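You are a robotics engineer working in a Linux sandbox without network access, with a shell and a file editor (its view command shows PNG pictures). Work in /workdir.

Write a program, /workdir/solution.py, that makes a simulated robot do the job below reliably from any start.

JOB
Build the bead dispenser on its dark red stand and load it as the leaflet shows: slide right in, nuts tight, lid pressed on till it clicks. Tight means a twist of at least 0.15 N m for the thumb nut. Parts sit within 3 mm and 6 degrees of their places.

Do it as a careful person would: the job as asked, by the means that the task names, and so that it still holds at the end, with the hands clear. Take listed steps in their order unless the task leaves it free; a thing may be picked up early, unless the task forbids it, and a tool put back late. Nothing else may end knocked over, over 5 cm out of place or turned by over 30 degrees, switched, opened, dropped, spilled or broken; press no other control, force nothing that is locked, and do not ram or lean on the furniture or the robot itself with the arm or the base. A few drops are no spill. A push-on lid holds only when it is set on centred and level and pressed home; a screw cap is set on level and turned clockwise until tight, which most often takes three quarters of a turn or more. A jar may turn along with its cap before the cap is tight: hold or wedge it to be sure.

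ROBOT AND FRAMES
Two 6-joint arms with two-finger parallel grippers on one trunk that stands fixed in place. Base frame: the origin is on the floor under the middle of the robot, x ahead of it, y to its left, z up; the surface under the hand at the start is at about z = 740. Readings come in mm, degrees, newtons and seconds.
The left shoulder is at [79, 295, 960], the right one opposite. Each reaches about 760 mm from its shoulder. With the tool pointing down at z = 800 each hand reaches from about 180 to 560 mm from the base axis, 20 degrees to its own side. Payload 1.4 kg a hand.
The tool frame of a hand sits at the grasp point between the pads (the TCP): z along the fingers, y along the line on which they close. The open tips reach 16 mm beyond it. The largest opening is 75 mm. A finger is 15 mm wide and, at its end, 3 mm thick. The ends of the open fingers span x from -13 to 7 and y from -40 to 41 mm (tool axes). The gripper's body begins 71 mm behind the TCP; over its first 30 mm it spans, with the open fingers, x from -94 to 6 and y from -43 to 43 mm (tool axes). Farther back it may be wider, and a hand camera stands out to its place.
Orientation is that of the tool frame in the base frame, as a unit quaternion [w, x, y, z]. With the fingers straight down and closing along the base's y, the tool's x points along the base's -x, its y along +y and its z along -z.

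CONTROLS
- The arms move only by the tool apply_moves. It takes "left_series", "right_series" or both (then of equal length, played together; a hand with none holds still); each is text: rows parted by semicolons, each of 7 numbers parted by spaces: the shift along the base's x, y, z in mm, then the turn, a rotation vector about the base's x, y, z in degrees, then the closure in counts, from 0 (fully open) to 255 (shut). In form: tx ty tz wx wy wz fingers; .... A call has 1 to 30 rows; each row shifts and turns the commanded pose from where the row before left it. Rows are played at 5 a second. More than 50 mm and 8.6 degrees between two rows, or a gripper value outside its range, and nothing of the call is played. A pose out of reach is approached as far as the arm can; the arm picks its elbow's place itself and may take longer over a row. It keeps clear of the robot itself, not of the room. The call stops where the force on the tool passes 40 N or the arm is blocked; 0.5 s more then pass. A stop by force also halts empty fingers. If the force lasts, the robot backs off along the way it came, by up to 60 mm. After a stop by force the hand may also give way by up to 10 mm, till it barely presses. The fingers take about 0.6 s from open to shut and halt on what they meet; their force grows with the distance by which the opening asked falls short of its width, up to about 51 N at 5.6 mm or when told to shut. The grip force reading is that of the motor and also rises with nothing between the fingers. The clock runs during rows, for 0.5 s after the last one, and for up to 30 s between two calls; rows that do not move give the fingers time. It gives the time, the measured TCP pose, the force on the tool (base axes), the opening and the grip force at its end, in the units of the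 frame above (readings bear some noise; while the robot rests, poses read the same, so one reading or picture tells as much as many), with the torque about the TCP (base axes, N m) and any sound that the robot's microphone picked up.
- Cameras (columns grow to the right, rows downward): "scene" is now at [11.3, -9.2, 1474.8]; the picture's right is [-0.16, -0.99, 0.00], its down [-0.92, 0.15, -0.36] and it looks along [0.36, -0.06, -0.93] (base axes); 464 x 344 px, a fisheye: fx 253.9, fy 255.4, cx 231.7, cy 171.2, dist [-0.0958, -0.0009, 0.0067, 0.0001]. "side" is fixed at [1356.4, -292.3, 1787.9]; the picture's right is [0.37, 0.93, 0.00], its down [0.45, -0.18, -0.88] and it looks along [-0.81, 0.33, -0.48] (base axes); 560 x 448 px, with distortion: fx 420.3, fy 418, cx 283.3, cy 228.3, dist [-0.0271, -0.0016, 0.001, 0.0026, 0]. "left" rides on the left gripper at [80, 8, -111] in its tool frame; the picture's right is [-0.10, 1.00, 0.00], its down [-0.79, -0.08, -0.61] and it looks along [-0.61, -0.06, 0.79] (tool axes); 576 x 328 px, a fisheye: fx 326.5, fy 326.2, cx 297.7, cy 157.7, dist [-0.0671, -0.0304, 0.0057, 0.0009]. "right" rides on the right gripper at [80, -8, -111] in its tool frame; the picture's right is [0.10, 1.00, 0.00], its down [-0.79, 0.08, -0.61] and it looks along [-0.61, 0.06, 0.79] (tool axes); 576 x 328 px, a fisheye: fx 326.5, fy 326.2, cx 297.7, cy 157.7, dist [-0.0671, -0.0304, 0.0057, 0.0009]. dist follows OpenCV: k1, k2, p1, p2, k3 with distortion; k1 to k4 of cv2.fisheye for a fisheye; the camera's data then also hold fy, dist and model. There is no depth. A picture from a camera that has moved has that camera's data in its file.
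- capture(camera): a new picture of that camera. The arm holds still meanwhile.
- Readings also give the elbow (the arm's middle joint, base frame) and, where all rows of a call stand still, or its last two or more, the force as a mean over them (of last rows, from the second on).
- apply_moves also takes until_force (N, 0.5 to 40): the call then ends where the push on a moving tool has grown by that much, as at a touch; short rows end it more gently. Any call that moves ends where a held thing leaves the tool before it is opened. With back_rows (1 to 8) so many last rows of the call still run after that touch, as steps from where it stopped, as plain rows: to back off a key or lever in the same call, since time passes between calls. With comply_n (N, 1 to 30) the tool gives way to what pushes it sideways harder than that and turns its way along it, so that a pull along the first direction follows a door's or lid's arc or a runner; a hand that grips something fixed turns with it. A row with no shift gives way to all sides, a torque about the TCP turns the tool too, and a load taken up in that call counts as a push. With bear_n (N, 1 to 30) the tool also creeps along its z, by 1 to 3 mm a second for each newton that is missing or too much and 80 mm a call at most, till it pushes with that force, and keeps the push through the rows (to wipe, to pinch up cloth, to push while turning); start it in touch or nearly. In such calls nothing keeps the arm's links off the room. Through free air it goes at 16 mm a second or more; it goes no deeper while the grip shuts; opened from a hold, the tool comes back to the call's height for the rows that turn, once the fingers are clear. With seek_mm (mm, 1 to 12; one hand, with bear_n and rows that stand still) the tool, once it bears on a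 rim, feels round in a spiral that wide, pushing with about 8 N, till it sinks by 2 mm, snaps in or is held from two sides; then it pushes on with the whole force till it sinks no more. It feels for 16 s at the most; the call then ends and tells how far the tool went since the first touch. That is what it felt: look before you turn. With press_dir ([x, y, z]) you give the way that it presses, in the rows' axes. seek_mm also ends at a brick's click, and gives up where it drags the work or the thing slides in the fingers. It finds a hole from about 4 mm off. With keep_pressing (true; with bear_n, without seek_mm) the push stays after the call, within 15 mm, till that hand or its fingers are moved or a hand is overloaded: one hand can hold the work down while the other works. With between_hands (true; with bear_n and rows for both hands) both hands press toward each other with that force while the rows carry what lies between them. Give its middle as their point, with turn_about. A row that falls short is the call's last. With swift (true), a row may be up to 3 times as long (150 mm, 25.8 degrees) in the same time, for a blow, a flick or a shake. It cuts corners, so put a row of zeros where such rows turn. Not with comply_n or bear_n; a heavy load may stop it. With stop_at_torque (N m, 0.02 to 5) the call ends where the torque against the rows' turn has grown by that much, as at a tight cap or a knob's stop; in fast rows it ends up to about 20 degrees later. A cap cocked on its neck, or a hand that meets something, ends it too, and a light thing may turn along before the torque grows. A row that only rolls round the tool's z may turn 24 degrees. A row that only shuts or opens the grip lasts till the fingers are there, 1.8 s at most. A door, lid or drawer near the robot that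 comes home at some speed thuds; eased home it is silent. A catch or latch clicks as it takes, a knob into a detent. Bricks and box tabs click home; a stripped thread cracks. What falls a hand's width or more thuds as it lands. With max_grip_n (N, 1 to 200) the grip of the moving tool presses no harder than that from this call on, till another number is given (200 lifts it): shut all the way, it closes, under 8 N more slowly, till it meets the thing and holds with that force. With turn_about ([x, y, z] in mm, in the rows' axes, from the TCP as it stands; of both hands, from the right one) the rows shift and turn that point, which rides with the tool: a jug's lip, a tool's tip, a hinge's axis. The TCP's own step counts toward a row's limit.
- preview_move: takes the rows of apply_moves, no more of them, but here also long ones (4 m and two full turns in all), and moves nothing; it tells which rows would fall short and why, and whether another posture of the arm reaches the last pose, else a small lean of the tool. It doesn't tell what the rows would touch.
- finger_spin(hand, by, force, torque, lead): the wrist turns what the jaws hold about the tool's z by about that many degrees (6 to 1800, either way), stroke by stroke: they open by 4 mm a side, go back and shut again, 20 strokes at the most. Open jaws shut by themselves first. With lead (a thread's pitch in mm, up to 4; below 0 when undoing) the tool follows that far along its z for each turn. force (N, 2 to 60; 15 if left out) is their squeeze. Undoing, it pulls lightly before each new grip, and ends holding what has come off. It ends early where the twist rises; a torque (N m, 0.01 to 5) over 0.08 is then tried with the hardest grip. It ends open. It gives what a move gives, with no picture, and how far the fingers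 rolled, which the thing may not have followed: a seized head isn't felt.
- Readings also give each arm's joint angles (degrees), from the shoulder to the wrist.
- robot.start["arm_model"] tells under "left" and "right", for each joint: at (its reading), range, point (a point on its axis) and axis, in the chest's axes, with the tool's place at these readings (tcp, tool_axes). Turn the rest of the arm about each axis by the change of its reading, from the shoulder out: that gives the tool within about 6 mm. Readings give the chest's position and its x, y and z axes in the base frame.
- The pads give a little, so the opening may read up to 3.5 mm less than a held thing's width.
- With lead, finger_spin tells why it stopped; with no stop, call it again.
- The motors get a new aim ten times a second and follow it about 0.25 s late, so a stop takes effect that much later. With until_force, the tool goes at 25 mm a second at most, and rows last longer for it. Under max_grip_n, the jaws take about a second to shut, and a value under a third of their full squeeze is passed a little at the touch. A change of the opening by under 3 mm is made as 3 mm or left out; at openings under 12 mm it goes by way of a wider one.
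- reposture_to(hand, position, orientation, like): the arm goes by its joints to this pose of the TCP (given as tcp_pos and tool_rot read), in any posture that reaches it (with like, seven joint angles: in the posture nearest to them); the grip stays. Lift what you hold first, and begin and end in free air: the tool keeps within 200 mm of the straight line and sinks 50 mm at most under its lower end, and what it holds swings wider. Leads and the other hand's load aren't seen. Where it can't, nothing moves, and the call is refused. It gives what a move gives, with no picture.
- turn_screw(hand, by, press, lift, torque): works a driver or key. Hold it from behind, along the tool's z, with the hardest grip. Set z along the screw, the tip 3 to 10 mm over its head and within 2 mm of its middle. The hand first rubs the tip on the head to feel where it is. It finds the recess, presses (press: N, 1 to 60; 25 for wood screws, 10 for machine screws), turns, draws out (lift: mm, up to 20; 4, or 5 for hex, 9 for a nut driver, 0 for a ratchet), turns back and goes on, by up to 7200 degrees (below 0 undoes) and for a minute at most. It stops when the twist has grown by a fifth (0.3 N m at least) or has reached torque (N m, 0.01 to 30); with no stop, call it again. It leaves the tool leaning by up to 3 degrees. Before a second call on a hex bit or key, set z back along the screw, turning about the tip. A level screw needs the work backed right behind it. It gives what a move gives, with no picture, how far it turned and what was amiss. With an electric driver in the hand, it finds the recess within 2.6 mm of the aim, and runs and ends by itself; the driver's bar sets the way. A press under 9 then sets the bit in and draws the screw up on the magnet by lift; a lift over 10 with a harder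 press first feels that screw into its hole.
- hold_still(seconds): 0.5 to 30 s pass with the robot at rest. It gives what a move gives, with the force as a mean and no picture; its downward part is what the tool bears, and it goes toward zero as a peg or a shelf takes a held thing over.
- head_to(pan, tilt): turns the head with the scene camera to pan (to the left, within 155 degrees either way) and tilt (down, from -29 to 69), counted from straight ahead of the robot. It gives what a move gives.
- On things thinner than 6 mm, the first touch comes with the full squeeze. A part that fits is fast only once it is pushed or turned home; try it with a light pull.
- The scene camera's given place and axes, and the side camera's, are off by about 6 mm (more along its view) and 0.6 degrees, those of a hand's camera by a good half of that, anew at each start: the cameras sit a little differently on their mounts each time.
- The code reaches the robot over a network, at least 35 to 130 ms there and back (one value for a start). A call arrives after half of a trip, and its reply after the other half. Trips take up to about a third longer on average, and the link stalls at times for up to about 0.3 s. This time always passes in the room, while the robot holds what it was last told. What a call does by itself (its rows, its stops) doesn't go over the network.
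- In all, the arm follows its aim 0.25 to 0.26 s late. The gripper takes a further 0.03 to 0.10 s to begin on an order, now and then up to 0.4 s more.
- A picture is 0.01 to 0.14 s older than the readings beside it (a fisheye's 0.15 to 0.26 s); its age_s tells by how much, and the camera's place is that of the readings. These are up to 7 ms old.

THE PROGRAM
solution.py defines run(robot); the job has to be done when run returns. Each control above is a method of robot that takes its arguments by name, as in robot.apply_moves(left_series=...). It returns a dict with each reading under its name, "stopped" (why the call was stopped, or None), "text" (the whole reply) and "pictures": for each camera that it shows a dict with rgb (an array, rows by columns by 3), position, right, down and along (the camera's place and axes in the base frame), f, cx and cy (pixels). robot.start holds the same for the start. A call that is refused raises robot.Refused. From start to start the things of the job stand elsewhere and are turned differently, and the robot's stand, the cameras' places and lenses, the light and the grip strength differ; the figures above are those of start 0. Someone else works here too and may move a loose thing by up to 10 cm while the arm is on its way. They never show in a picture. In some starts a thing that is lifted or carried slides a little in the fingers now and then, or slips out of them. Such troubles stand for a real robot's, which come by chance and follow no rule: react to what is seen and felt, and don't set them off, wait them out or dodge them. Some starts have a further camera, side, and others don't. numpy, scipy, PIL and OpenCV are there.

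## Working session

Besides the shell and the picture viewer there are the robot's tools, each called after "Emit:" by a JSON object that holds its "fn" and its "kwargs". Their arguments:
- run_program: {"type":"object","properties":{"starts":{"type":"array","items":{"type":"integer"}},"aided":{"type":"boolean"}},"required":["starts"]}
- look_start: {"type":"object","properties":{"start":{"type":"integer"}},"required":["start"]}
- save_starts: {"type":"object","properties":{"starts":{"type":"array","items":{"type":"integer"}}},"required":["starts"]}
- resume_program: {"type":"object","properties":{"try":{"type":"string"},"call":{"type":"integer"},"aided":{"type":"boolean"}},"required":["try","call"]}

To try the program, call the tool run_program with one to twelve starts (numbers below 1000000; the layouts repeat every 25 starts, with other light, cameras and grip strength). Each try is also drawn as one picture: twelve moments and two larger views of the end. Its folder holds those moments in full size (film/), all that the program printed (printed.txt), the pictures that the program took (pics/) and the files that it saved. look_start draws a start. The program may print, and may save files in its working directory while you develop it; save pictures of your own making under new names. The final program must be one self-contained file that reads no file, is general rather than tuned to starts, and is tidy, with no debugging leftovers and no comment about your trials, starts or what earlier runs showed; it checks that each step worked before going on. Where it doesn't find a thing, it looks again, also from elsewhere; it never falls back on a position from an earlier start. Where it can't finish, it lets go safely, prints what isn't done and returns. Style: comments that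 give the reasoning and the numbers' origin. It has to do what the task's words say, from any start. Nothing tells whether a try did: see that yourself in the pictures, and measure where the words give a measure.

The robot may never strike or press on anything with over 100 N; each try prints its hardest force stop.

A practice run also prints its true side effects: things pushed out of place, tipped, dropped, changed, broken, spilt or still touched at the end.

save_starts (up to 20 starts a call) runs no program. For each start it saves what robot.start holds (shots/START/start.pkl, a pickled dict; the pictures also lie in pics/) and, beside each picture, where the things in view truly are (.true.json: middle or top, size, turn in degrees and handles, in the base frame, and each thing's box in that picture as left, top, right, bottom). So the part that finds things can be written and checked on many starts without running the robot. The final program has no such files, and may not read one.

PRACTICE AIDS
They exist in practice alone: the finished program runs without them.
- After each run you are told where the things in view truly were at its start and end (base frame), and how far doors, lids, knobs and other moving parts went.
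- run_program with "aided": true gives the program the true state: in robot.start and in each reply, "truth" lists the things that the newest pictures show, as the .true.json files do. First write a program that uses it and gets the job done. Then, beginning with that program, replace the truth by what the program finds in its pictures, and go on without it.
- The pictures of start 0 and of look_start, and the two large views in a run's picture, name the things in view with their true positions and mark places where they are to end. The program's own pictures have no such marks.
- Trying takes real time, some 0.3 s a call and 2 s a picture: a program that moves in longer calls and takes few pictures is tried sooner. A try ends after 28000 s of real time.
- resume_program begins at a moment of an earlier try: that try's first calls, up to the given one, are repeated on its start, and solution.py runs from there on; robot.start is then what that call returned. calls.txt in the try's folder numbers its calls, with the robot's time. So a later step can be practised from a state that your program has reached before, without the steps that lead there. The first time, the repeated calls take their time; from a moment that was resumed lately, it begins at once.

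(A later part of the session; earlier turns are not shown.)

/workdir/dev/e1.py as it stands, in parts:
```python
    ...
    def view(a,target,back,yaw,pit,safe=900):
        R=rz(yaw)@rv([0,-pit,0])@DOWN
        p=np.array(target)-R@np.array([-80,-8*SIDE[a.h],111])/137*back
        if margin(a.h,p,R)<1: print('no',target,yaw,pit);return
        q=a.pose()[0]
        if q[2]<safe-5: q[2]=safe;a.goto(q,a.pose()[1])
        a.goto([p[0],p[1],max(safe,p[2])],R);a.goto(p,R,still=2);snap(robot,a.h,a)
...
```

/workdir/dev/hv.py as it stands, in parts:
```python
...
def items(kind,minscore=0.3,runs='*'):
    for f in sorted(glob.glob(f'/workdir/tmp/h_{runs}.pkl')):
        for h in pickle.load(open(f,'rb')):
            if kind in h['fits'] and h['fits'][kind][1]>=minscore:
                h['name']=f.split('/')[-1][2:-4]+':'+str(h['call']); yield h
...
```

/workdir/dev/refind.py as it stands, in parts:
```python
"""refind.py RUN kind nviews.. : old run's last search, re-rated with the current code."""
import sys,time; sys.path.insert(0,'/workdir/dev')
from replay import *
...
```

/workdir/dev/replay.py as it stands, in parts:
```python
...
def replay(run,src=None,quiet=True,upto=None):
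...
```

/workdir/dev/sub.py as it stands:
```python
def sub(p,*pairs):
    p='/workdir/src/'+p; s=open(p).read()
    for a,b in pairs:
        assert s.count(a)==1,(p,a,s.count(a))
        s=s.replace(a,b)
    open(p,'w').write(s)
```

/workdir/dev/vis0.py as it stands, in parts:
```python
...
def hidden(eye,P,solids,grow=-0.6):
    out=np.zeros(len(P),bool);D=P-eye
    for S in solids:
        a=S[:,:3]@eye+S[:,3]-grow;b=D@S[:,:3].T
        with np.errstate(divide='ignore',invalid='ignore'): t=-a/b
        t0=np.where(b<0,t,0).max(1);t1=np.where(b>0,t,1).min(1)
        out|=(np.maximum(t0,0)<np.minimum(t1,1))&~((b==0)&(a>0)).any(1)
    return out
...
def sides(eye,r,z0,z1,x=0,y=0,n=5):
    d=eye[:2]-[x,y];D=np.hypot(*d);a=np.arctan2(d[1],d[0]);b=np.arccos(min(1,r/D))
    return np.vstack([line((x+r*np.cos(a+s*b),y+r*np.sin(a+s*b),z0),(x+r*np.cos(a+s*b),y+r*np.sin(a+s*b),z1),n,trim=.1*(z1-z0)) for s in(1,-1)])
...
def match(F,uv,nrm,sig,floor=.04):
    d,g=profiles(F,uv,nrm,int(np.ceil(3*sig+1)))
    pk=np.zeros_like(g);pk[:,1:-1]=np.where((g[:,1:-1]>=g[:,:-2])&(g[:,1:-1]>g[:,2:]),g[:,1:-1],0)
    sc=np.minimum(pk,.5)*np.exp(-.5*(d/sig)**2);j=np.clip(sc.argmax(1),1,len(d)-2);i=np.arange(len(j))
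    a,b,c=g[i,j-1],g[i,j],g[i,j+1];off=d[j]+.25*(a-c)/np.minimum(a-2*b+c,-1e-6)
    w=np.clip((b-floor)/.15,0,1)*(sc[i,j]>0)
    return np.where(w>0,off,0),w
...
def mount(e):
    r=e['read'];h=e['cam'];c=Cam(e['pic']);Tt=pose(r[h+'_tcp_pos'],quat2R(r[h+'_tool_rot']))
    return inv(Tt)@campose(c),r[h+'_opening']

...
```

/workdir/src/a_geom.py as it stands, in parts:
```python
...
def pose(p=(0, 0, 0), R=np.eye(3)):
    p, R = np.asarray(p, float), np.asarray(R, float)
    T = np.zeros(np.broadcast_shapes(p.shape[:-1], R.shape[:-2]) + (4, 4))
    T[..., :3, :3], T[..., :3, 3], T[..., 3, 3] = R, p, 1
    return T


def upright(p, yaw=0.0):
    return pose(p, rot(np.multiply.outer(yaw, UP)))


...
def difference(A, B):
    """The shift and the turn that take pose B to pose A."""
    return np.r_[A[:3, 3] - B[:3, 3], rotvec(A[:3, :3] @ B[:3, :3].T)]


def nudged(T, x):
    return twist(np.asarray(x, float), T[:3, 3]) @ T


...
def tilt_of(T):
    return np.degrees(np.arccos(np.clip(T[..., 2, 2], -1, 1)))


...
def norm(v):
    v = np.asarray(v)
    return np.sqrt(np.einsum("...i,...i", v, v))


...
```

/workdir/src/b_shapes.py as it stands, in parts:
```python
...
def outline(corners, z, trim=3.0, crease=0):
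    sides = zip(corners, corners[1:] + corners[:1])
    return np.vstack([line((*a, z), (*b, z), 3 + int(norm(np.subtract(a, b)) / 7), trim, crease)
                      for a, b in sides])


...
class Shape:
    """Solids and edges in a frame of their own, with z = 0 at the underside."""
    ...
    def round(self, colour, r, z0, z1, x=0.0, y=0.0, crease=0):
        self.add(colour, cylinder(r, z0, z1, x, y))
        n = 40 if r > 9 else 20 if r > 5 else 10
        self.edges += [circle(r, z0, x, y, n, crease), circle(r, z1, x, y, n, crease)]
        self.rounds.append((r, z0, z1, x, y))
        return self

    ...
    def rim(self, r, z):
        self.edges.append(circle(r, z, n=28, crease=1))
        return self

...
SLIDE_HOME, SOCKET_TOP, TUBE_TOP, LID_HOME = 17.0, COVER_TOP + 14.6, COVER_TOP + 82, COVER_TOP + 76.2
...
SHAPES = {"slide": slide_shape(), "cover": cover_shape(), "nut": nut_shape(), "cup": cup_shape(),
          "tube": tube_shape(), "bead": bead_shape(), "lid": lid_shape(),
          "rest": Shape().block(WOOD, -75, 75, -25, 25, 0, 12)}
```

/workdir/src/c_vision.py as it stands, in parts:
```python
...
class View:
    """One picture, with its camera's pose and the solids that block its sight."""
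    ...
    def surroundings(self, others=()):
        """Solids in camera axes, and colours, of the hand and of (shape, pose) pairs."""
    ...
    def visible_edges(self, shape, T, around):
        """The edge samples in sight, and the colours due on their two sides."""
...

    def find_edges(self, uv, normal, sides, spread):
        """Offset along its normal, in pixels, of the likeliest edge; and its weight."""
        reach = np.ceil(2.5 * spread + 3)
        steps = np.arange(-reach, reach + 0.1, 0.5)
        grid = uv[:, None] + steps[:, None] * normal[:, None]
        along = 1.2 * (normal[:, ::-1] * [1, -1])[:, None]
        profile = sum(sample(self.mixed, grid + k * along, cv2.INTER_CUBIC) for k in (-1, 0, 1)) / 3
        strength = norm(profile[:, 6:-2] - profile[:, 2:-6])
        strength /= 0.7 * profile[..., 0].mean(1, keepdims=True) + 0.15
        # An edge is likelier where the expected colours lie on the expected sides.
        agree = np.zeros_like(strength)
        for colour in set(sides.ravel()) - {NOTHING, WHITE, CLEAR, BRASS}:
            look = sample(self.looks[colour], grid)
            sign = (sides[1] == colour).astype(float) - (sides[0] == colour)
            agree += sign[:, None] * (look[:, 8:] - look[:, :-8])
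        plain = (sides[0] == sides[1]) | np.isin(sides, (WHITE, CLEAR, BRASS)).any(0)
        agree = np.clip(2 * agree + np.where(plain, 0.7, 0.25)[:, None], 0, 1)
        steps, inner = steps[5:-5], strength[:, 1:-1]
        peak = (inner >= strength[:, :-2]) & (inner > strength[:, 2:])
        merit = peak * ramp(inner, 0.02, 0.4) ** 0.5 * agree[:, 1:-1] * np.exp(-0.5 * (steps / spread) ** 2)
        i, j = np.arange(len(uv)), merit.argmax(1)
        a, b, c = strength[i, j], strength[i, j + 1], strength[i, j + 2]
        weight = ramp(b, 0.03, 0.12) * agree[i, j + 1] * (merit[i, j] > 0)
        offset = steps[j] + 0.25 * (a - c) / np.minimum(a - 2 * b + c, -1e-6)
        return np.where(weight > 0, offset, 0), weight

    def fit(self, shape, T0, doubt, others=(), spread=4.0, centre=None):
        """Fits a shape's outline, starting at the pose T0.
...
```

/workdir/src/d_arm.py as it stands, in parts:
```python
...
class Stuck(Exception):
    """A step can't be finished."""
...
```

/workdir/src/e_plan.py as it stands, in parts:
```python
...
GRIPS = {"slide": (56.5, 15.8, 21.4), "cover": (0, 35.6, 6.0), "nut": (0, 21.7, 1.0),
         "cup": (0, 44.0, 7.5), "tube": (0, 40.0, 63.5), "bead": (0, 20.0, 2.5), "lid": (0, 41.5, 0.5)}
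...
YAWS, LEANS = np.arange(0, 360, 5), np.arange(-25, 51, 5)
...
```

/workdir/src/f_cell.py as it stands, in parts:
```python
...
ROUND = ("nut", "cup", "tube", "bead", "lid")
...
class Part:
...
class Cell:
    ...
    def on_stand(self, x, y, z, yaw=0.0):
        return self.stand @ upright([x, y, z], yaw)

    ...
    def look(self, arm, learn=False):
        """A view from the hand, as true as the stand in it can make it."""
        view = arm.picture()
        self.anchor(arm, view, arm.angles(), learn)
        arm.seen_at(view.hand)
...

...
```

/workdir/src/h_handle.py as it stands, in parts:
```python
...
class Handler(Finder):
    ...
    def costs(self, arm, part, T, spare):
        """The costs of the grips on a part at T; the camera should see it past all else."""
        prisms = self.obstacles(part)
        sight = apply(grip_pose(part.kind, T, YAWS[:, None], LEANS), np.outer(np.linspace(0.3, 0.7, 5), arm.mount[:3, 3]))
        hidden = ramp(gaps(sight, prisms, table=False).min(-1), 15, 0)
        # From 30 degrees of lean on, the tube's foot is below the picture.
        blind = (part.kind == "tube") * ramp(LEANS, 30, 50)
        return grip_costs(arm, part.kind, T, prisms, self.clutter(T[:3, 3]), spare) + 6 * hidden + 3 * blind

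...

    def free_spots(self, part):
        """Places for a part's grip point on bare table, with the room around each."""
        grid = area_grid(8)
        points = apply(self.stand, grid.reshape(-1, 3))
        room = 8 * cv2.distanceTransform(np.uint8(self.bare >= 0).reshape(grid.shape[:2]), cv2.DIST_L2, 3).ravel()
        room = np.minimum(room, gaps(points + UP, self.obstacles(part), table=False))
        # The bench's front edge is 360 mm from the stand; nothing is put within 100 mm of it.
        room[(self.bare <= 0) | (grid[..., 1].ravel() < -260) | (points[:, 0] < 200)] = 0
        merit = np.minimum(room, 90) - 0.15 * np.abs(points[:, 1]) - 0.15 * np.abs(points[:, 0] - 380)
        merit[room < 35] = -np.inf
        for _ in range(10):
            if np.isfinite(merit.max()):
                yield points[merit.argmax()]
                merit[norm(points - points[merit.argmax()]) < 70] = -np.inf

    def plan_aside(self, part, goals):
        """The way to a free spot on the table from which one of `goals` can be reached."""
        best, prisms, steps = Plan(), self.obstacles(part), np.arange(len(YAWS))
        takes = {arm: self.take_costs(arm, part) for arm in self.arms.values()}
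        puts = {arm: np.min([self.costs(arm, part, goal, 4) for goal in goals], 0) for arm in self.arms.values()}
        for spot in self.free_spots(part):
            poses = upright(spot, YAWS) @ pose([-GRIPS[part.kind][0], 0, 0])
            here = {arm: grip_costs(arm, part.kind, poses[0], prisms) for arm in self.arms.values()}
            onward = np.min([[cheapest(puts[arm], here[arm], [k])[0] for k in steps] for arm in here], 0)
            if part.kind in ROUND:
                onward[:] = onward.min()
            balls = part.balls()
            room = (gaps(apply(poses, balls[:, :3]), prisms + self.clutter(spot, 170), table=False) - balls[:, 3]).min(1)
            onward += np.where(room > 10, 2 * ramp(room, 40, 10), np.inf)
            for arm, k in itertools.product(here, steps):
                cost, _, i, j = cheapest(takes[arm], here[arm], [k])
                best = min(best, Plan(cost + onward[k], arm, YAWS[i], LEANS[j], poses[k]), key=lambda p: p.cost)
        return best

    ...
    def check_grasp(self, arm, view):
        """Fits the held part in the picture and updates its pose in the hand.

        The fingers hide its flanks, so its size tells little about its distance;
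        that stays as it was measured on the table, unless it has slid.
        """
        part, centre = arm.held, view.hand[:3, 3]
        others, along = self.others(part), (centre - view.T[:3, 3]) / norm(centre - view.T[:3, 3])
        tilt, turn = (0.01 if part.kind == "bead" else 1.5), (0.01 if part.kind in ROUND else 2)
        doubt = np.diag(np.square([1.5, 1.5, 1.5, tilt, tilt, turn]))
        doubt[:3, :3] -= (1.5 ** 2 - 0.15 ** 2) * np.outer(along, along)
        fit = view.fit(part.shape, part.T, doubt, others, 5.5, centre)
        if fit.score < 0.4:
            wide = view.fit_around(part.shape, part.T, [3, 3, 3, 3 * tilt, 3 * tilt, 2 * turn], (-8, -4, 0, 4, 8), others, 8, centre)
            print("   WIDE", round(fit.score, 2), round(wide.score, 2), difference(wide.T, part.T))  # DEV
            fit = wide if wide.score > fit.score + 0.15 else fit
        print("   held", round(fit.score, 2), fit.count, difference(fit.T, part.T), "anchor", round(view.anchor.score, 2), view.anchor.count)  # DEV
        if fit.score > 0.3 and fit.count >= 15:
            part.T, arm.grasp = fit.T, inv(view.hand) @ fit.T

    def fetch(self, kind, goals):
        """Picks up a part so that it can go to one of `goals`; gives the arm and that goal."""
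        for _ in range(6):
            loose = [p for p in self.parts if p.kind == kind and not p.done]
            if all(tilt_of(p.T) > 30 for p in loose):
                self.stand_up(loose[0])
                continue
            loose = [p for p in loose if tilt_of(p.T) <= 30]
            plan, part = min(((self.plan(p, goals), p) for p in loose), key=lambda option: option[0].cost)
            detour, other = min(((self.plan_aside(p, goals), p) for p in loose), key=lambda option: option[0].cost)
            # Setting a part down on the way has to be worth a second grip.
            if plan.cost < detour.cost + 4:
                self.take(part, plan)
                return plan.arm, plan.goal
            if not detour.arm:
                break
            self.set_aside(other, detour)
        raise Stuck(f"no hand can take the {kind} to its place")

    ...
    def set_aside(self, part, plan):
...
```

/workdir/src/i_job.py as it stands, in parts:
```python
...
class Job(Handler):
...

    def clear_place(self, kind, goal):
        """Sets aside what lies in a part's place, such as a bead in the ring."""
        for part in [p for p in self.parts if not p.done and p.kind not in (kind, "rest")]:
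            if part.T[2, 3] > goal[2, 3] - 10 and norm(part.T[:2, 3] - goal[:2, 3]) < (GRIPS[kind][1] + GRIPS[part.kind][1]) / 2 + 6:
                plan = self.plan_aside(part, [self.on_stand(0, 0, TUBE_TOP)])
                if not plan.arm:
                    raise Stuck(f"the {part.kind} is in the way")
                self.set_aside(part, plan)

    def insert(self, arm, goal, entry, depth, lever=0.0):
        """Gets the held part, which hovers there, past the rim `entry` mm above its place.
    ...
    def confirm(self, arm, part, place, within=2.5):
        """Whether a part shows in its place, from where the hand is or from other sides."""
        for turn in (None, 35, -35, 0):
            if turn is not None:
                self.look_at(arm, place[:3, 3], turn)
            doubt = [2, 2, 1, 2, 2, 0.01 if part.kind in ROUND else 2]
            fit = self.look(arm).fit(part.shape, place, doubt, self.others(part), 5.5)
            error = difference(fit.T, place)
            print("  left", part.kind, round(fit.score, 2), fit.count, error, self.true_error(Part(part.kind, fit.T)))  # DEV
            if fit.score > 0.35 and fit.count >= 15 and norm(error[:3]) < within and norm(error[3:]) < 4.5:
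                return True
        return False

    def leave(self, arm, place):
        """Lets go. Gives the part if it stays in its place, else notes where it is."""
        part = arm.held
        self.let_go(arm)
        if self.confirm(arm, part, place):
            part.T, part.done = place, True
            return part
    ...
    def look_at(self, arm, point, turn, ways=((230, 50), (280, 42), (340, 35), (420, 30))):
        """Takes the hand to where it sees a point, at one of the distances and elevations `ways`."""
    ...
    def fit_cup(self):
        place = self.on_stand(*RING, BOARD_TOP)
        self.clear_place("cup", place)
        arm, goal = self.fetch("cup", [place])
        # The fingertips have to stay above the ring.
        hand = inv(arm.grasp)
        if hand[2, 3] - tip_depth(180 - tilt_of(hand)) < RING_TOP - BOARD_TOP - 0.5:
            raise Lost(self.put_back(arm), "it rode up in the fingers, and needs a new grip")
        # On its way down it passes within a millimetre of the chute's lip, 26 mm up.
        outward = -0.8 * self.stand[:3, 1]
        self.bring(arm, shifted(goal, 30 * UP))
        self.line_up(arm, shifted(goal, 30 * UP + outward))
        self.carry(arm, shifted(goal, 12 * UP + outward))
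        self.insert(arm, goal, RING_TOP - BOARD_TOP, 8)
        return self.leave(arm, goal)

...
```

View /workdir/tmp/m.png

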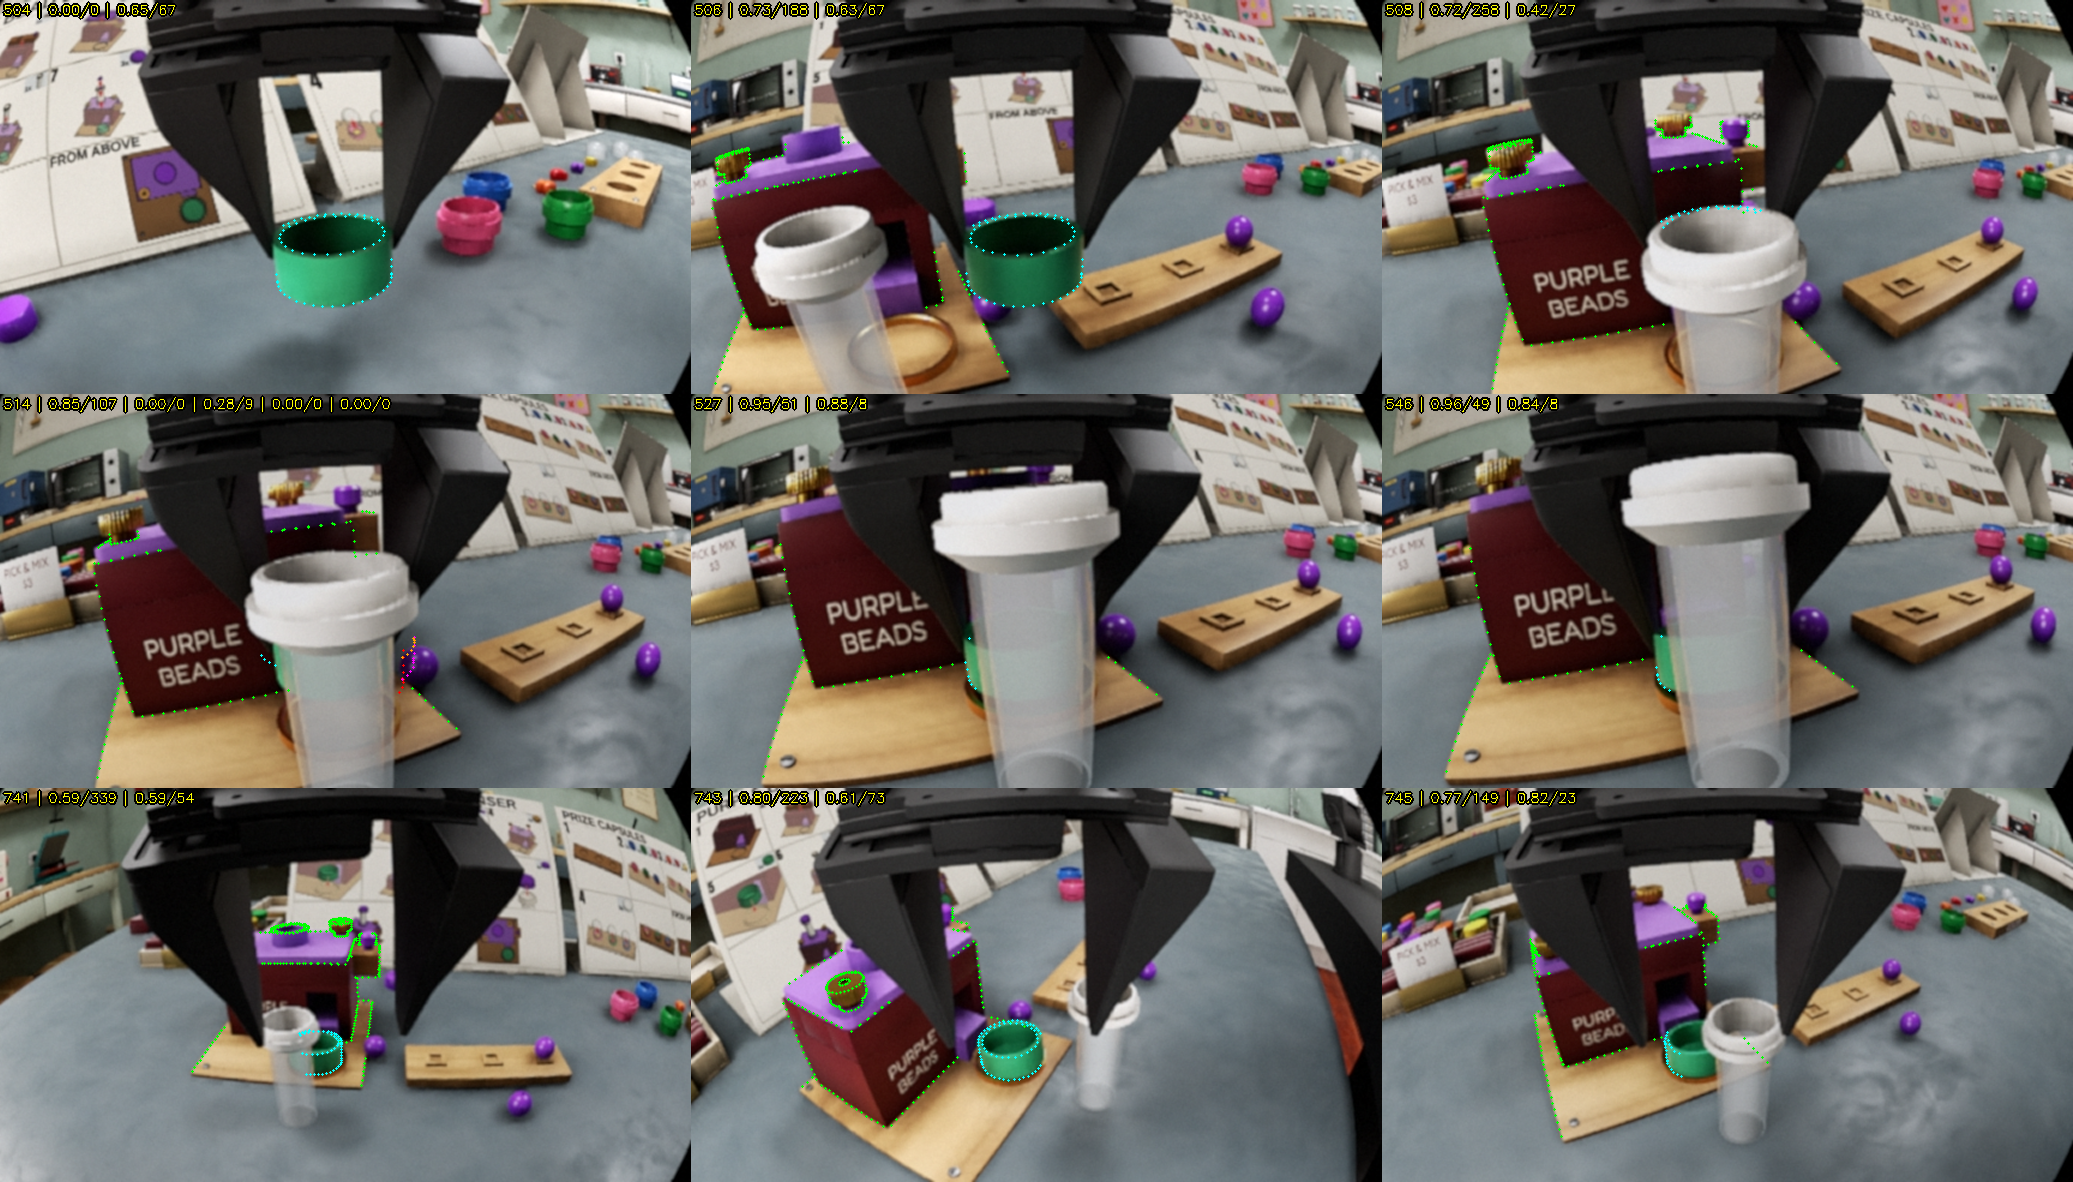

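```bash
cd /workdir; cat > /tmp/st.py <<'EOF'
import glob,re,numpy as np,collections
np.set_printoptions(precision=2,suppress=True,linewidth=170)
L=collections.defaultdict(list); H=collections.defaultdict(list)
for d in sorted(glob.glob('runs/018_*')+glob.glob('runs/020_*')+glob.glob('runs/024_*')+glob.glob('runs/026_*')):
    kind=None; first=None
    for l in open(d+'/out.txt'):
        m=re.match(r'\s+left (\w+) ([\d.]+) (\d+) \[(.*?)\]',l)
        if m: e=np.array(m[4].split(),float); L[m[1]].append((float(m[2]),int(m[3]),np.linalg.norm(e[:3]),np.linalg.norm(e[3:]),d[5:]))
        m=re.match(r'TAKE (\w+)',l)
        if m: kind=m[1]; first=0
        m=re.match(r'\s+held ([\d.]+) (\d+) \[(.*?)\]',l)
        if m:
            first=max(first,int(m[2])); e=np.array(m[3].split(),float); H[kind].append((float(m[1]),int(m[2])/max(first,1),np.linalg.norm(e[:3]),d[5:],l.split('#')[-1].strip()[-5:]))
for k,v in L.items():
    a=np.array([x[:4] for x in v]); print(k,len(v),'score',np.percentile(a[:,0],[0,10,50]),'count',np.percentile(a[:,1],[0,10,50,100]),'err',np.percentile(a[:,2],[50,90,100]),'rot',np.percentile(a[:,3],[50,90,100]))
    print('   ',[(x[0],x[1],round(float(x[2]),1),round(float(x[3]),1),x[4]) for x in v if x[2]>1.6 or x[0]<.4][:14])
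for k,v in H.items():
    v=[x for x in v if x[3]!='026_start38' or k!='cup']
    a=np.array([x[:3] for x in v]); print(k,len(v),'score',np.percentile(a[:,0],[0,2,10,50]),'share',np.percentile(a[:,1],[0,2,10,50]),'move',np.percentile(a[:,2],[50,90,98,100]))
EOF
python3 /tmp/st.py
```

```text
slide 24 score [0.89 0.93 0.96] count [37.  38.  68.5 89. ] err [0.79 1.29 1.56] rot [0.5  1.38 1.71]
    []
cover 24 score [0.63 0.71 0.77] count [ 90.  92. 101. 129.] err [0.85 1.47 1.82] rot [0.44 0.69 0.94]
    [(0.8, 100, 1.8, 0.6, '020_start18'), (0.71, 92, 1.8, 0.9, '026_start50')]
nut 49 score [0.66 0.71 0.81] count [ 88.  93.  94. 106.] err [0.95 1.5  2.09] rot [1.02 1.71 2.17]
    [(0.81, 94, 1.8, 1.5, '024_start6'), (0.78, 93, 1.9, 1.1, '026_start38'), (0.76, 94, 2.1, 0.1, '026_start38')]
cup 27 score [0.   0.61 0.75] count [ 0.  65.4 82.  85. ] err [1.33 1.98 3.26] rot [0.39 1.02 1.29]
    [(0.67, 80, 2.1, 0.3, '018_start0'), (0.8, 77, 1.6, 1.1, '018_start3'), (0.77, 83, 1.8, 0.3, '020_start11'), (0.73, 84, 1.8, 0.0, '020_start18'), (0.75, 84, 1.9, 0.4, '024_start11'), (0.76, 84, 1.7, 0.4, '024_start8'), (0.0, 0, 0.0, 0.0, '026_start38'), (0.59, 54, 2.9, 1.3, '026_start38'), (0.61, 73, 3.3, 1.2, '026_start38'), (0.79, 74, 1.6, 0.3, '026_start50'), (0.71, 83, 1.7, 0.2, '026_start55'), (0.74, 82, 1.7, 0.3, '026_start64')]
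tube 93 score [0.35 0.48 0.62] count [ 44.  69.  88. 115.] err [1.16 1.8  2.63] rot [0.62 1.21 2.54]
    [(0.49, 102, 2.2, 1.7, '018_start0'), (0.56, 74, 2.4, 1.4, '018_start16'), (0.62, 68, 1.7, 0.9, '018_start16'), (0.65, 65, 1.7, 0.6, '018_start16'), (0.38, 102, 0.7, 0.9, '018_start3'), (0.58, 69, 2.6, 0.7, '018_start3'), (0.53, 74, 1.9, 0.7, '018_start3'), (0.46, 70, 2.2, 1.7, '018_start7'), (0.4, 73, 2.0, 1.6, '018_start7'), (0.58, 89, 2.0, 0.5, '020_start0'), (0.62, 91, 1.8, 2.5, '024_start1'), (0.76, 99, 1.7, 0.4, '024_start11'), (0.35, 104, 0.6, 0.2, '024_start6'), (0.69, 96, 1.8, 1.2, '024_start8')]
lid 24 score [0.29 0.72 0.8 ] count [39.  68.2 73.  80. ] err [1.18 2.38 2.75] rot [0.63 1.11 1.27]
    [(0.78, 74, 2.7, 0.4, '018_start16'), (0.76, 72, 2.6, 0.6, '018_start3'), (0.89, 73, 1.9, 1.3, '020_start0'), (0.86, 71, 2.5, 0.8, '020_start18'), (0.75, 72, 2.0, 1.1, '024_start1'), (0.29, 39, 0.6, 0.2, '024_start12'), (0.77, 74, 1.9, 1.0, '024_start6'), (0.77, 64, 1.8, 0.6, '026_start57'), (0.86, 72, 2.0, 0.4, '026_start64')]
slide 178 score [0.62 0.67 0.81 0.89] share [0.46 0.61 0.79 1.  ] move [ 0.2   1.15  1.68 12.31]
cover 149 score [0.42 0.48 0.62 0.71] share [0.92 0.92 0.96 0.99] move [0.1  0.4  1.08 1.33]
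nut 328 score [0.5  0.53 0.58 0.73] share [0.88 0.96 0.98 1.  ] move [0.1  0.43 1.   3.33]
cup 292 score [0.42 0.48 0.57 0.69] share [0.85 0.91 0.95 1.  ] move [0.18 0.79 1.88 6.38]
tube 245 score [0.29 0.33 0.44 0.5 ] share [0.76 0.78 0.95 0.99] move [0.35 1.91 3.   4.95]
bead 348 score [0.4  0.57 0.74 0.97] share [0.5  0.8  0.95 1.  ] move [0.09 0.86 2.51 3.36]
lid 146 score [0.59 0.68 0.74 0.85] share [0.76 0.83 0.98 1.  ] move [0.1  0.44 1.06 1.57]
```

```bash
cd /workdir; cat > /tmp/t.py <<'EOF'
import sys; sys.path.insert(0,'/workdir/dev')
from replay import *
import re
for run in sys.argv[1:]:
    calls=[int(l.split('#')[-1]) for l in open(run+'/out.txt') if l.startswith('  left cup')]
    m,rec,f=replay(run,upto=max(calls)+1)
    for c in calls:
        r=rec[c]; shape,T0,fit,others,T,hand=[e for e in r['fits'] if e[0] is m.SHAPES['cup']][0]
        v=m.View(r['picture'],T,hand,r['opening'])
        out=[]
        for doubt,sp in (([2,2,1,2,2,.01],5.5),([2,2,2,6,6,.01],5.5),([2,2,2,6,6,.01],8)):
            g=v.fit(shape,T0,doubt,others,sp); out.append(f'{g.score:.2f} {g.count} {m.difference(g.T,T0)[:5]}')
        best=max((v.fit(shape,m.nudged(T0,[*(3*m.np.array([np.sin(a),-np.cos(a)])),2.5,9*np.cos(a),9*np.sin(a),0]),[2,2,2,4,4,.01],others,4) for a in np.arange(8)*np.pi/4),key=lambda g:g.score)
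        print(run[5:],c,' | '.join(out),'|| %.2f'%best.score,m.difference(best.T,T0)[:5])
EOF
python3 /tmp/t.py runs/026_start38 runs/026_start50 runs/024_start11 2>&1 | grep -v 'log ends'
```

```text
026_start38 739 0.00 0 [0. 0. 0. 0. 0.] | 0.00 0 [0. 0. 0. 0. 0.] | 0.00 0 [0. 0. 0. 0. 0.] || 0.30 [-0.97  0.48  1.46 -7.72 -0.09]
026_start38 741 0.59 54 [2.67 0.5  0.95 0.46 1.21] | 0.57 58 [1.31 0.46 1.76 1.17 2.28] | 0.57 58 [1.31 0.46 1.75 1.16 2.31] || 0.60 [1.67 0.7  2.34 5.03 2.47]
026_start38 743 0.61 73 [-1.33 -2.93  0.52 -0.25  1.19] | 0.65 73 [-1.93 -2.48  1.37 -1.18  2.15] | 0.66 74 [-2.01 -2.45  1.41 -1.58  2.55] || 0.74 [-3.08 -1.44  2.45  0.86  6.33]
026_start38 745 0.82 23 [ 0.51 -0.74  0.2   0.18 -0.02] | 0.80 23 [ 0.31 -0.68  0.48  0.57  0.45] | 0.80 23 [ 0.3  -0.67  0.47  0.52  0.26] || 0.83 [-0.24  0.07  1.38  4.79  0.53]
026_start50 476 0.79 74 [ 0.91 -0.71  1.13  0.01 -0.32] | 0.79 74 [ 0.74 -0.61  1.25  0.03 -0.29] | 0.79 74 [ 0.72 -0.59  1.26  0.04 -0.29] || 0.78 [ 0.48 -0.42  1.38  0.26 -0.38]
024_start11 484 0.75 84 [ 1.3  -0.6   1.22 -0.14 -0.41] | 0.76 84 [ 1.09 -0.52  1.35 -0.13 -0.35] | 0.76 84 [ 1.08 -0.52  1.36 -0.13 -0.34] || 0.76 [ 0.81 -0.42  1.52  0.03 -0.3 ]
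```

```bash
cd /workdir; cat > /tmp/t.py <<'EOF'
import sys; sys.path.insert(0,'/workdir/dev')
from replay import *
import re
for run in sys.argv[1:]:
    calls=[(int(l.split('#')[-1]),l.split()[1]) for l in open(run+'/out.txt') if l.startswith('  left ')]
    m,rec,f=replay(run)
    for c,kind in calls:
        r=rec[c]; shape,T0,fit,others,T,hand=[e for e in r['fits'] if e[0] is m.SHAPES[kind]][0]
        v=m.View(r['picture'],T,hand,r['opening'])
        if kind=='cup': shape=m.Shape().round(m.GREEN,22,4.5,18.1).rim(19.3,18.1)
        doubt=[2,2,2,4,4,.01 if kind in m.ROUND else 2]
        g=v.fit(shape,T0,doubt,others,5.5)
        best=max((v.fit(shape,m.nudged(T0,[*(3*np.array([np.sin(a),-np.cos(a)])),2.5,9*np.cos(a),9*np.sin(a),0]),doubt,others,4) for a in np.arange(6)*np.pi/3),key=lambda g:g.score)
        n=lambda g:'%.2f %3d %.1f %.1f'%(g.score,g.count,m.norm(m.difference(g.T,T0)[:3]),m.norm(m.difference(g.T,T0)[3:]))
        print(kind,run[5:],c,n(fit),'|',n(g),'|',n(best),flush=True)
EOF
(python3 /tmp/t.py runs/026_* > /tmp/a.txt 2>&1 &  python3 /tmp/t.py runs/024_* > /tmp/b.txt 2>&1; wait); cat /tmp/a.txt /tmp/b.txt | grep -v 'log ends' | sort | awk '{print}' | cut -c1-90 | grep -E '^(cup|lid|nut|slide|cover)' ; cat /tmp/a.txt /tmp/b.txt | grep ^tube | awk '$11>1.8 || $12>2.5 || $14>$9+0.05'
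```

```text
cover 024_start1 128 0.78 115 0.8 0.7 | 0.78 115 0.9 0.7 | 0.79 115 1.0 0.6
cover 024_start11 115 0.83 129 0.6 0.3 | 0.83 129 0.6 0.3 | 0.85 129 0.7 0.3
cover 024_start12 111 0.84  90 0.8 0.2 | 0.84  90 0.9 0.3 | 0.87  90 1.0 0.3
cover 024_start4 120 0.83 101 1.3 0.7 | 0.83 101 1.3 0.7 | 0.84 104 1.2 0.8
cover 024_start6 107 0.73  97 1.4 0.6 | 0.74  97 1.4 0.5 | 0.74  97 1.3 0.4
cover 024_start8 105 0.76  92 0.8 0.2 | 0.75  92 0.9 0.2 | 0.76  92 0.9 0.2
cover 026_start38 118 0.82  98 1.5 0.1 | 0.82  98 1.6 0.1 | 0.83  98 1.7 0.2
cover 026_start44 122 0.81 101 1.3 0.3 | 0.83 101 1.3 0.3 | 0.84 101 1.3 0.2
cover 026_start50 134 0.71  92 1.8 0.9 | 0.72  92 1.9 1.0 | 0.73  92 2.1 0.8
cover 026_start55 152 0.70 103 0.8 0.1 | 0.70 103 0.8 0.2 | 0.71 103 0.8 0.1
cover 026_start57 144 0.63 108 0.8 0.2 | 0.63 108 0.8 0.2 | 0.69 108 1.0 0.3
cover 026_start64 146 0.73 105 0.8 0.5 | 0.73 105 0.9 0.6 | 0.73 105 0.9 0.5
cup 024_start1 481 0.69  84 1.3 0.3 | 0.57  81 1.6 3.6 | 0.58  81 5.6 3.3
cup 024_start11 484 0.75  84 1.9 0.4 | 0.66  82 1.6 2.5 | 0.59  78 2.1 3.5
cup 024_start12 485 0.79  84 1.1 0.3 | 0.58  82 1.2 3.1 | 0.61  82 5.6 5.1
cup 024_start4 566 0.84  80 1.3 0.7 | 0.86  78 1.2 1.7 | 0.88  81 0.8 4.1
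cup 024_start6 490 0.75  84 1.3 0.4 | 0.52  82 1.8 3.3 | 0.60  83 5.8 5.7
cup 024_start8 473 0.76  84 1.7 0.4 | 0.59  82 1.4 3.4 | 0.60  82 4.0 2.9
cup 026_start38 739 0.00   0 0.0 0.0 | 0.00   0 0.0 0.0 | 0.30   8 1.8 7.7
cup 026_start38 741 0.59  54 2.9 1.3 | 0.50  56 0.8 3.4 | 0.55  50 3.8 7.2
cup 026_start38 743 0.61  73 3.3 1.2 | 0.51  71 3.2 4.7 | 0.61  76 3.8 6.7
cup 026_start38 745 0.82  23 0.9 0.2 | 0.64  23 1.4 1.5 | 0.77  23 3.9 8.6
cup 026_start44 485 0.78  77 1.3 0.2 | 0.60  81 1.1 2.2 | 0.54  79 1.9 2.9
cup 026_start50 476 0.79  74 1.6 0.3 | 0.65  80 1.8 0.3 | 0.66  80 1.8 0.3
cup 026_start55 495 0.71  83 1.7 0.2 | 0.62  82 1.9 4.2 | 0.62  81 3.4 4.1
cup 026_start57 561 0.70  84 1.4 0.0 | 0.53  82 1.2 4.6 | 0.65  81 1.5 0.6
cup 026_start64 580 0.74  82 1.7 0.3 | 0.60  81 2.1 4.6 | 0.64  76 1.7 2.6
lid 024_start1 667 0.75  72 2.0 1.1 | 0.77  72 2.4 1.3 | 0.77  72 2.7 1.4
lid 024_start11 678 0.84  76 1.3 0.8 | 0.85  76 1.2 0.9 | 0.85  76 1.2 0.9
lid 024_start12 667 0.29  39 0.6 0.2 | 0.35  39 1.4 1.0 | 0.51  38 5.7 7.2
lid 024_start12 669 0.76  80 0.3 1.1 | 0.78  80 0.5 1.8 | 0.78  80 0.5 1.9
lid 024_start4 719 0.70  80 0.4 0.6 | 0.71  80 0.6 1.2 | 0.69  76 1.0 5.5
lid 024_start6 679 0.77  74 1.9 1.0 | 0.81  74 2.5 1.2 | 0.82  74 2.9 1.0
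lid 024_start8 625 0.77  72 0.5 0.7 | 0.77  71 0.7 1.0 | 0.77  72 1.3 2.1
lid 026_start38 905 0.83  74 1.3 1.1 | 0.83  74 1.7 1.4 | 0.85  74 2.1 1.4
lid 026_start44 687 0.81  76 1.5 0.2 | 0.81  76 1.5 0.1 | 0.82  75 1.6 0.6
lid 026_start50 709 0.78  73 1.1 0.6 | 0.81  73 1.2 0.6 | 0.83  74 1.6 1.0
lid 026_start55 684 0.86  73 0.8 0.3 | 0.85  73 0.8 0.4 | 0.86  74 1.1 0.2
lid 026_start57 793 0.77  64 1.8 0.6 | 0.75  60 2.1 0.8 | 0.77  62 1.9 1.0
lid 026_start64 743 0.86  72 2.0 0.4 | 0.86  72 2.0 0.4 | 0.86  72 2.0 0.3
nut 024_start1 163 0.78  94 0.8 2.2 | 0.78  94 0.8 2.6 | 0.78  94 0.9 3.0
nut 024_start1 309 0.89  99 0.9 0.7 | 0.89  99 0.8 0.9 | 0.91  99 1.2 1.1
nut 024_start11 150 0.85  94 0.7 0.8 | 0.83  94 1.1 1.1 | 0.84  94 0.6 2.6
nut 024_start11 321 0.86  94 0.7 0.1 | 0.86  94 0.9 0.1 | 0.88  93 1.0 2.1
nut 024_start12 171 0.83  94 1.0 1.2 | 0.83  94 1.6 1.9 | 0.85  94 1.1 4.1
nut 024_start12 334 0.84  94 1.4 1.7 | 0.84  94 1.5 2.4 | 0.85  94 1.1 3.5
nut 024_start4 161 0.76  93 1.1 1.8 | 0.77  93 1.4 2.7 | 0.74  93 0.8 3.9
nut 024_start4 377 0.81  94 0.9 0.3 | 0.80  95 0.9 0.5 | 0.81  94 1.5 0.2
nut 024_start6 139 0.67  95 0.5 1.5 | 0.67  95 0.6 1.9 | 0.67  95 1.8 1.6
nut 024_start6 308 0.81  94 1.8 1.5 | 0.81  94 2.5 2.1 | 0.82  93 1.8 3.4
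nut 024_start8 135 0.78  95 0.8 0.6 | 0.78  95 1.1 0.9 | 0.80  94 0.7 2.5
nut 024_start8 287 0.85 104 1.4 0.7 | 0.88 105 2.3 0.9 | 0.86 106 0.9 2.5
nut 026_start38 181 0.78  93 1.9 1.1 | 0.83  94 2.9 2.0 | 0.79  94 2.0 4.4
nut 026_start38 379 0.76  94 2.1 0.1 | 0.79  94 3.4 0.9 | 0.82  96 3.3 11.3
nut 026_start44 169 0.75  96 0.9 1.0 | 0.75  96 1.2 1.3 | 0.74  94 1.9 2.0
nut 026_start44 317 0.80  95 1.2 1.0 | 0.80  96 1.1 1.4 | 0.83  97 1.1 2.7
nut 026_start50 168 0.77  93 0.4 2.1 | 0.77  93 0.4 2.5 | 0.77  93 0.3 2.9
nut 026_start50 322 0.84  94 1.2 1.3 | 0.83  95 1.2 2.1 | 0.83  94 0.6 3.6
nut 026_start55 183 0.72  95 1.2 0.6 | 0.72  96 2.0 1.2 | 0.75  95 3.0 0.7
nut 026_start55 352 0.93  94 0.6 0.4 | 0.93  94 0.6 0.5 | 0.95  93 0.7 0.6
nut 026_start57 180 0.70  97 0.8 0.7 | 0.70  97 0.8 1.0 | 0.70  97 1.4 1.2
nut 026_start57 366 0.89  95 1.4 0.8 | 0.88  95 1.6 0.8 | 0.88  95 0.8 1.3
nut 026_start57 512 0.71  88 1.0 0.6 | 0.70  87 1.2 0.8 | 0.74  87 1.3 3.2
nut 026_start64 179 0.74  95 0.9 1.5 | 0.73  96 0.7 1.9 | 0.74  95 1.0 2.6
nut 026_start64 321 0.84  94 1.6 1.7 | 0.84  94 1.6 2.5 | 0.85  94 1.0 3.5
slide 024_start1 94 0.98  83 1.0 0.5 | 0.98  83 1.0 0.6 | 0.98  83 1.4 0.6
slide 024_start11 83 0.96  85 0.8 0.2 | 0.96  85 1.0 0.2 | 0.96  85 1.3 0.2
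slide 024_start12 73 0.97  78 0.7 0.2 | 0.97  78 1.1 0.2 | 0.97  79 2.1 0.5
slide 024_start4 85 0.92  67 0.6 0.4 | 0.92  67 0.6 0.4 | 0.94  67 0.8 0.4
slide 024_start6 76 0.95  39 0.7 0.9 | 0.95  39 0.7 1.1 | 0.97  40 1.8 2.3
slide 024_start8 76 0.98  50 0.1 0.9 | 0.98  50 0.2 1.1 | 0.99  51 1.3 0.4
slide 026_start38 80 0.97  73 1.5 0.9 | 0.97  73 2.0 0.9 | 0.99  77 3.1 0.6
slide 026_start44 85 0.89  70 1.3 0.5 | 0.89  70 1.4 0.8 | 0.89  70 1.3 0.6
slide 026_start50 99 0.97  72 1.2 0.4 | 0.98  71 1.7 0.4 | 0.98  71 2.5 0.5
slide 026_start55 121 0.98  57 1.0 0.3 | 0.98  57 1.3 0.3 | 1.00  63 2.7 0.9
slide 026_start57 110 0.95  38 1.6 1.7 | 0.97  37 1.8 1.7 | 1.00  36 2.3 3.3
slide 026_start64 104 1.00  41 0.5 0.9 | 1.00  41 0.5 1.0 | 0.98  43 1.9 2.3
tube 026_start44 606 0.65  71 1.8 1.0 | 0.65  71 2.0 1.1 | 0.30  67 3.2 4.2
tube 026_start55 539 0.60  90 1.6 0.5 | 0.62  89 2.4 0.7 | 0.27  74 4.6 7.9
tube 024_start1 594 0.62  91 1.8 2.5 | 0.62  91 1.3 3.0 | 0.16 107 3.9 9.7
```

```bash
cd /workdir; cat > /tmp/e.py <<'EOF'
from sub import sub
sub('c_vision.py',
('''    def find_edges(self, uv, normal, sides, spread):
''','''    def hidden(self, shape, T, others):
        """Whether the loose parts among `others`, which start with the stand, hide much of a shape's outline."""
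        seen, whole = (len(self.visible_edges(shape, T, self.surroundings(some))[0]) for some in (others, others[:1]))
        return seen < 0.65 * whole

    def find_edges(self, uv, normal, sides, spread):
'''))
sub('h_handle.py',
('np.outer(np.linspace(0.3, 0.7, 5), arm.mount[:3, 3])','np.outer(np.linspace(0.3, 0.8, 6), arm.mount[:3, 3])'),
('+ 6 * hidden +','+ 10 * hidden +'),
('''    def free_spots(self, part):
        """Places for a part's grip point on bare table, with the room around each."""
''','''    def free_spots(self, part, shunned=()):
        """Roomy places for a part's grip point on bare table, well away from the points `shunned`."""
'''),
('''        merit = np.minimum(room, 90)''','''        for point in shunned:
            room[norm(points - point) < 190] = 0
        merit = np.minimum(room, 90)'''),
('''    def plan_aside(self, part, goals):''','''    def plan_aside(self, part, goals, shunned=()):'''),
('''        for spot in self.free_spots(part):
            poses = upright(spot, YAWS) @ pose([-GRIPS''','''        for spot in self.free_spots(part, shunned):
            poses = upright(spot, YAWS) @ pose([-GRIPS'''),
('''        others, along = self.others(part), (centre - view.T[:3, 3]) / norm(centre - view.T[:3, 3])
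''','''        others, along = self.others(part), (centre - view.T[:3, 3]) / norm(centre - view.T[:3, 3])
        if view.hidden(part.shape, part.T, others):
            print("   HIDDEN")  # DEV
            return
'''),
('''    def fetch(self, kind, goals):
''','''    def in_the_way(self, part, goals):
        """The loose parts that lie in a part's place, or that make it much harder to get it there."""
        cost, goal = self.plan(part, goals).cost, goals[0][:3, 3]
        for other in [p for p in self.parts if p is not part and not p.done and p.kind != "rest"]:
            gap = norm(other.T[:2, 3] - goal[:2]) - (GRIPS[part.kind][1] + GRIPS[other.kind][1]) / 2
            if gap < 6 and other.T[2, 3] > goal[2] - 10:
                yield other
            elif cost > 10 and min(gap, norm(other.T[:3, 3] - part.T[:3, 3])) < 130:
                self.parts.remove(other)
                easier = self.plan(part, goals).cost < cost - 5
                self.parts.append(other)
                if easier:
                    yield other

    def make_room(self, part, goals):
        """Sets aside one thing that is in a part's way, if there is one; tells whether it did."""
        for other in self.in_the_way(part, goals):
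            plan = self.plan_aside(other, [self.on_stand(0, 0, TUBE_TOP)], [part.T[:3, 3], goals[0][:3, 3]])
            print("ROOM", other.kind, plan.cost)  # DEV
            if plan.cost < 40 and tilt_of(other.T) <= 30:
                self.set_aside(other, plan)
                return True
        return False

    def fetch(self, kind, goals):
'''),
('''            detour, other = min(''','''            if self.make_room(part, goals):
                continue
            detour, other = min('''),
)
sub('i_job.py',
('''    def clear_place(self, kind, goal):
        """Sets aside what lies in a part's place, such as a bead in the ring."""
        for part in [p for p in self.parts if not p.done and p.kind not in (kind, "rest")]:
            if part.T[2, 3] > goal[2, 3] - 10 and norm(part.T[:2, 3] - goal[:2, 3]) < (GRIPS[kind][1] + GRIPS[part.kind][1]) / 2 + 6:
                plan = self.plan_aside(part, [self.on_stand(0, 0, TUBE_TOP)])
                if not plan.arm:
                    raise Stuck(f"the {part.kind} is in the way")
                self.set_aside(part, plan)

''',''),
('''        self.clear_place("cup", place)
''',''),
('''        """Whether a part shows in its place, from where the hand is or from other sides."""
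        for turn in (None, 35, -35, 0):
            if turn is not None:
                self.look_at(arm, place[:3, 3], turn)
            doubt = [2, 2, 1, 2, 2, 0.01 if part.kind in ROUND else 2]
            fit = self.look(arm).fit(part.shape, place, doubt, self.others(part), 5.5)
            error = difference(fit.T, place)
            print("  left", part.kind, round(fit.score, 2), fit.count, error, self.true_error(Part(part.kind, fit.T)))  # DEV
            if fit.score > 0.35 and fit.count >= 15 and norm(error[:3]) < within and norm(error[3:]) < 4.5:
                return True
        return False
''','''        """Whether a part shows in its place, from where the hand is or from other sides.

        A seated part shows up to 2 mm off and one that is perched on a rim 3 mm
        or more, so all clear views count, and not just the best.
        """
        doubt, others, errors = [2, 2, 1, 2, 2, 0.01 if part.kind in ROUND else 2], self.others(part), []
        for turn in (None, 35, -35, 0, 70, -70):
            if turn is not None and not self.look_at(arm, place[:3, 3], turn):
                continue
            fit = self.look(arm).fit(part.shape, place, doubt, others, 5.5)
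            error = difference(fit.T, place)
            print("  left", part.kind, round(fit.score, 2), fit.count, error, self.true_error(Part(part.kind, fit.T)))  # DEV
            if fit.score > 0.35 and fit.count >= 25 and not arm.view.hidden(part.shape, place, others):
                errors.append(max(norm(error[:3]) / within, norm(error[3:]) / 4.5))
                if np.mean(errors) < 1:
                    return True
        return False
'''))
EOF
cd dev; PYTHONPATH=. python3 /tmp/e.py; cd ..; awk '/STEP nut 2/,/STEP catch/' runs/026_start57/out.txt | grep -v ' low \| held ' | cut -c1-170 | sed -n '1,200p' | grep -v ' tq ' | tail -62
```

```text
STEP nut 2 557.4 #325
TAKE nut left 8.1 25 5 [479.28 235.71 735.36] #325
  refit 0.69 0.69 95 [-0.95  0.85  4.31 -0.12  0.02  0.  ] #327
  refit 0.69 0.69 95 [ 0.28  0.13  0.34 -0.08  0.03 -0.  ] #329
  refit 0.73 0.73 93 [-0.25  0.28 -0.33 -0.1  -0.02  0.  ] #334
  closed 20.1 [-0.62 -0.45 -1.34] #336
  sight 122 [ 0.  0. 40.  0.  0.  0.] #338
  line [ 0.55 -0.55 -0.61  0.11  0.25  0.04] TRUE [-0.9 -0.4  0.4] tilt 2 #346
  PECK [0. 0.] False at [ 1.83 -1.19  0.85] [-8.0, 0.6, 7.5] TRUE [-0.4 -0.2 -0.2] tilt 3 #354
  PECK [0. 0.] True at [-0.37  0.99 -4.29] [-6.9, 0.8, 6.9] TRUE [-0.5 -0.2  0.7] tilt 0 #361
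  left nut 0.89 95 [ 1.26  0.11 -0.59  0.42  0.65 -0.  ] TRUE [ 0.4  1.3 -0.6] tilt 0 #366
TIGHTEN left 35 15 135 #366
  sight 130 [0. 0. 0. 0. 0. 0.] #366
  turn 120 0.3 0 20.8 [0.04, 0.01, 0.05] [-9.2, -0.7, 1.4]  #394
  turn 119 0.7 0 21.1 [0.0, -0.01, 0.04] [-8.9, 0.0, 0.4]  #398
  turn 119 1.0 0 19.8 [0.02, 0.0, 0.09] [-9.5, 1.3, 1.7]  #402
  turn 119 1.3 0 20.8 [0.05, 0.05, 0.09] [1.9, -0.3, 1.5]  #406
  turn 119 1.7 0 20.8 [-0.07, 0.01, 0.06] [-7.0, 0.5, 0.7]  #410
  turn 119 2.0 0 19.8 [-0.2, 0.11, 0.05] [-4.5, 0.2, -0.3]  #414
  turn 119 2.3 0 21.1 [-0.12, 0.21, 0.06] [-7.8, 0.2, 1.6]  #418
  turn 119 2.7 0 19.8 [0.01, 0.05, 0.07] [-0.3, 0.8, 0.6]  #422
  turn 119 3.0 0 21.1 [-0.14, -0.11, 0.06] [-8.2, -0.8, -0.2]  #426
  turn 119 3.3 0 19.8 [-0.16, 0.18, 0.01] [-1.4, 0.1, 0.2]  #430
  turn 120 3.6 0 19.8 [-0.01, -0.02, 0.06] [-4.2, -0.3, 1.3]  #434
TIGHTEN left 35 15 135 #440
  sight 130 [0. 0. 0. 0. 0. 0.] #440
LAG [-7.85 -1.37 -0.79  1.84  0.99 -0.59] None #441
  turn 120 0.3 0 19.8 [-0.01, 0.19, 0.06] [-6.8, -0.1, 0.6]  #470
  turn 119 0.7 0 20.8 [-0.08, 0.18, 0.04] [-7.3, 0.6, 0.7]  #474
  turn 119 1.0 0 20.8 [-0.06, 0.16, 0.06] [-6.6, 0.6, 1.7]  #478
  turn 119 1.3 0 19.8 [-0.15, 0.04, 0.07] [-9.6, 0.3, -1.5]  #482
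  turn 119 1.7 0 21.1 [-0.07, 0.23, 0.03] [-2.8, 0.6, 1.7]  #486
  turn 119 2.0 0 19.8 [-0.1, -0.1, 0.09] [-8.3, -0.4, -1.4]  #490
  turn 119 2.3 0 20.8 [0.2, 0.31, 0.06] [6.6, -0.4, 4.3]  #494
  turn 117 2.6 0 20.1 [-0.05, 0.09, 0.64] [-8.1, -1.7, -0.7]  #498
  turn 42 2.8 3 20.8 [-0.08, -0.08, 0.4] [4.7, -2.0, 0.9]  #508
  left nut 0.71 88 [ 0.38  0.61 -0.68 -0.2   0.58  0.  ] TRUE [-0.1  0.4  0. ] tilt 0 #512
STEP catch cup 897.9 #512
```

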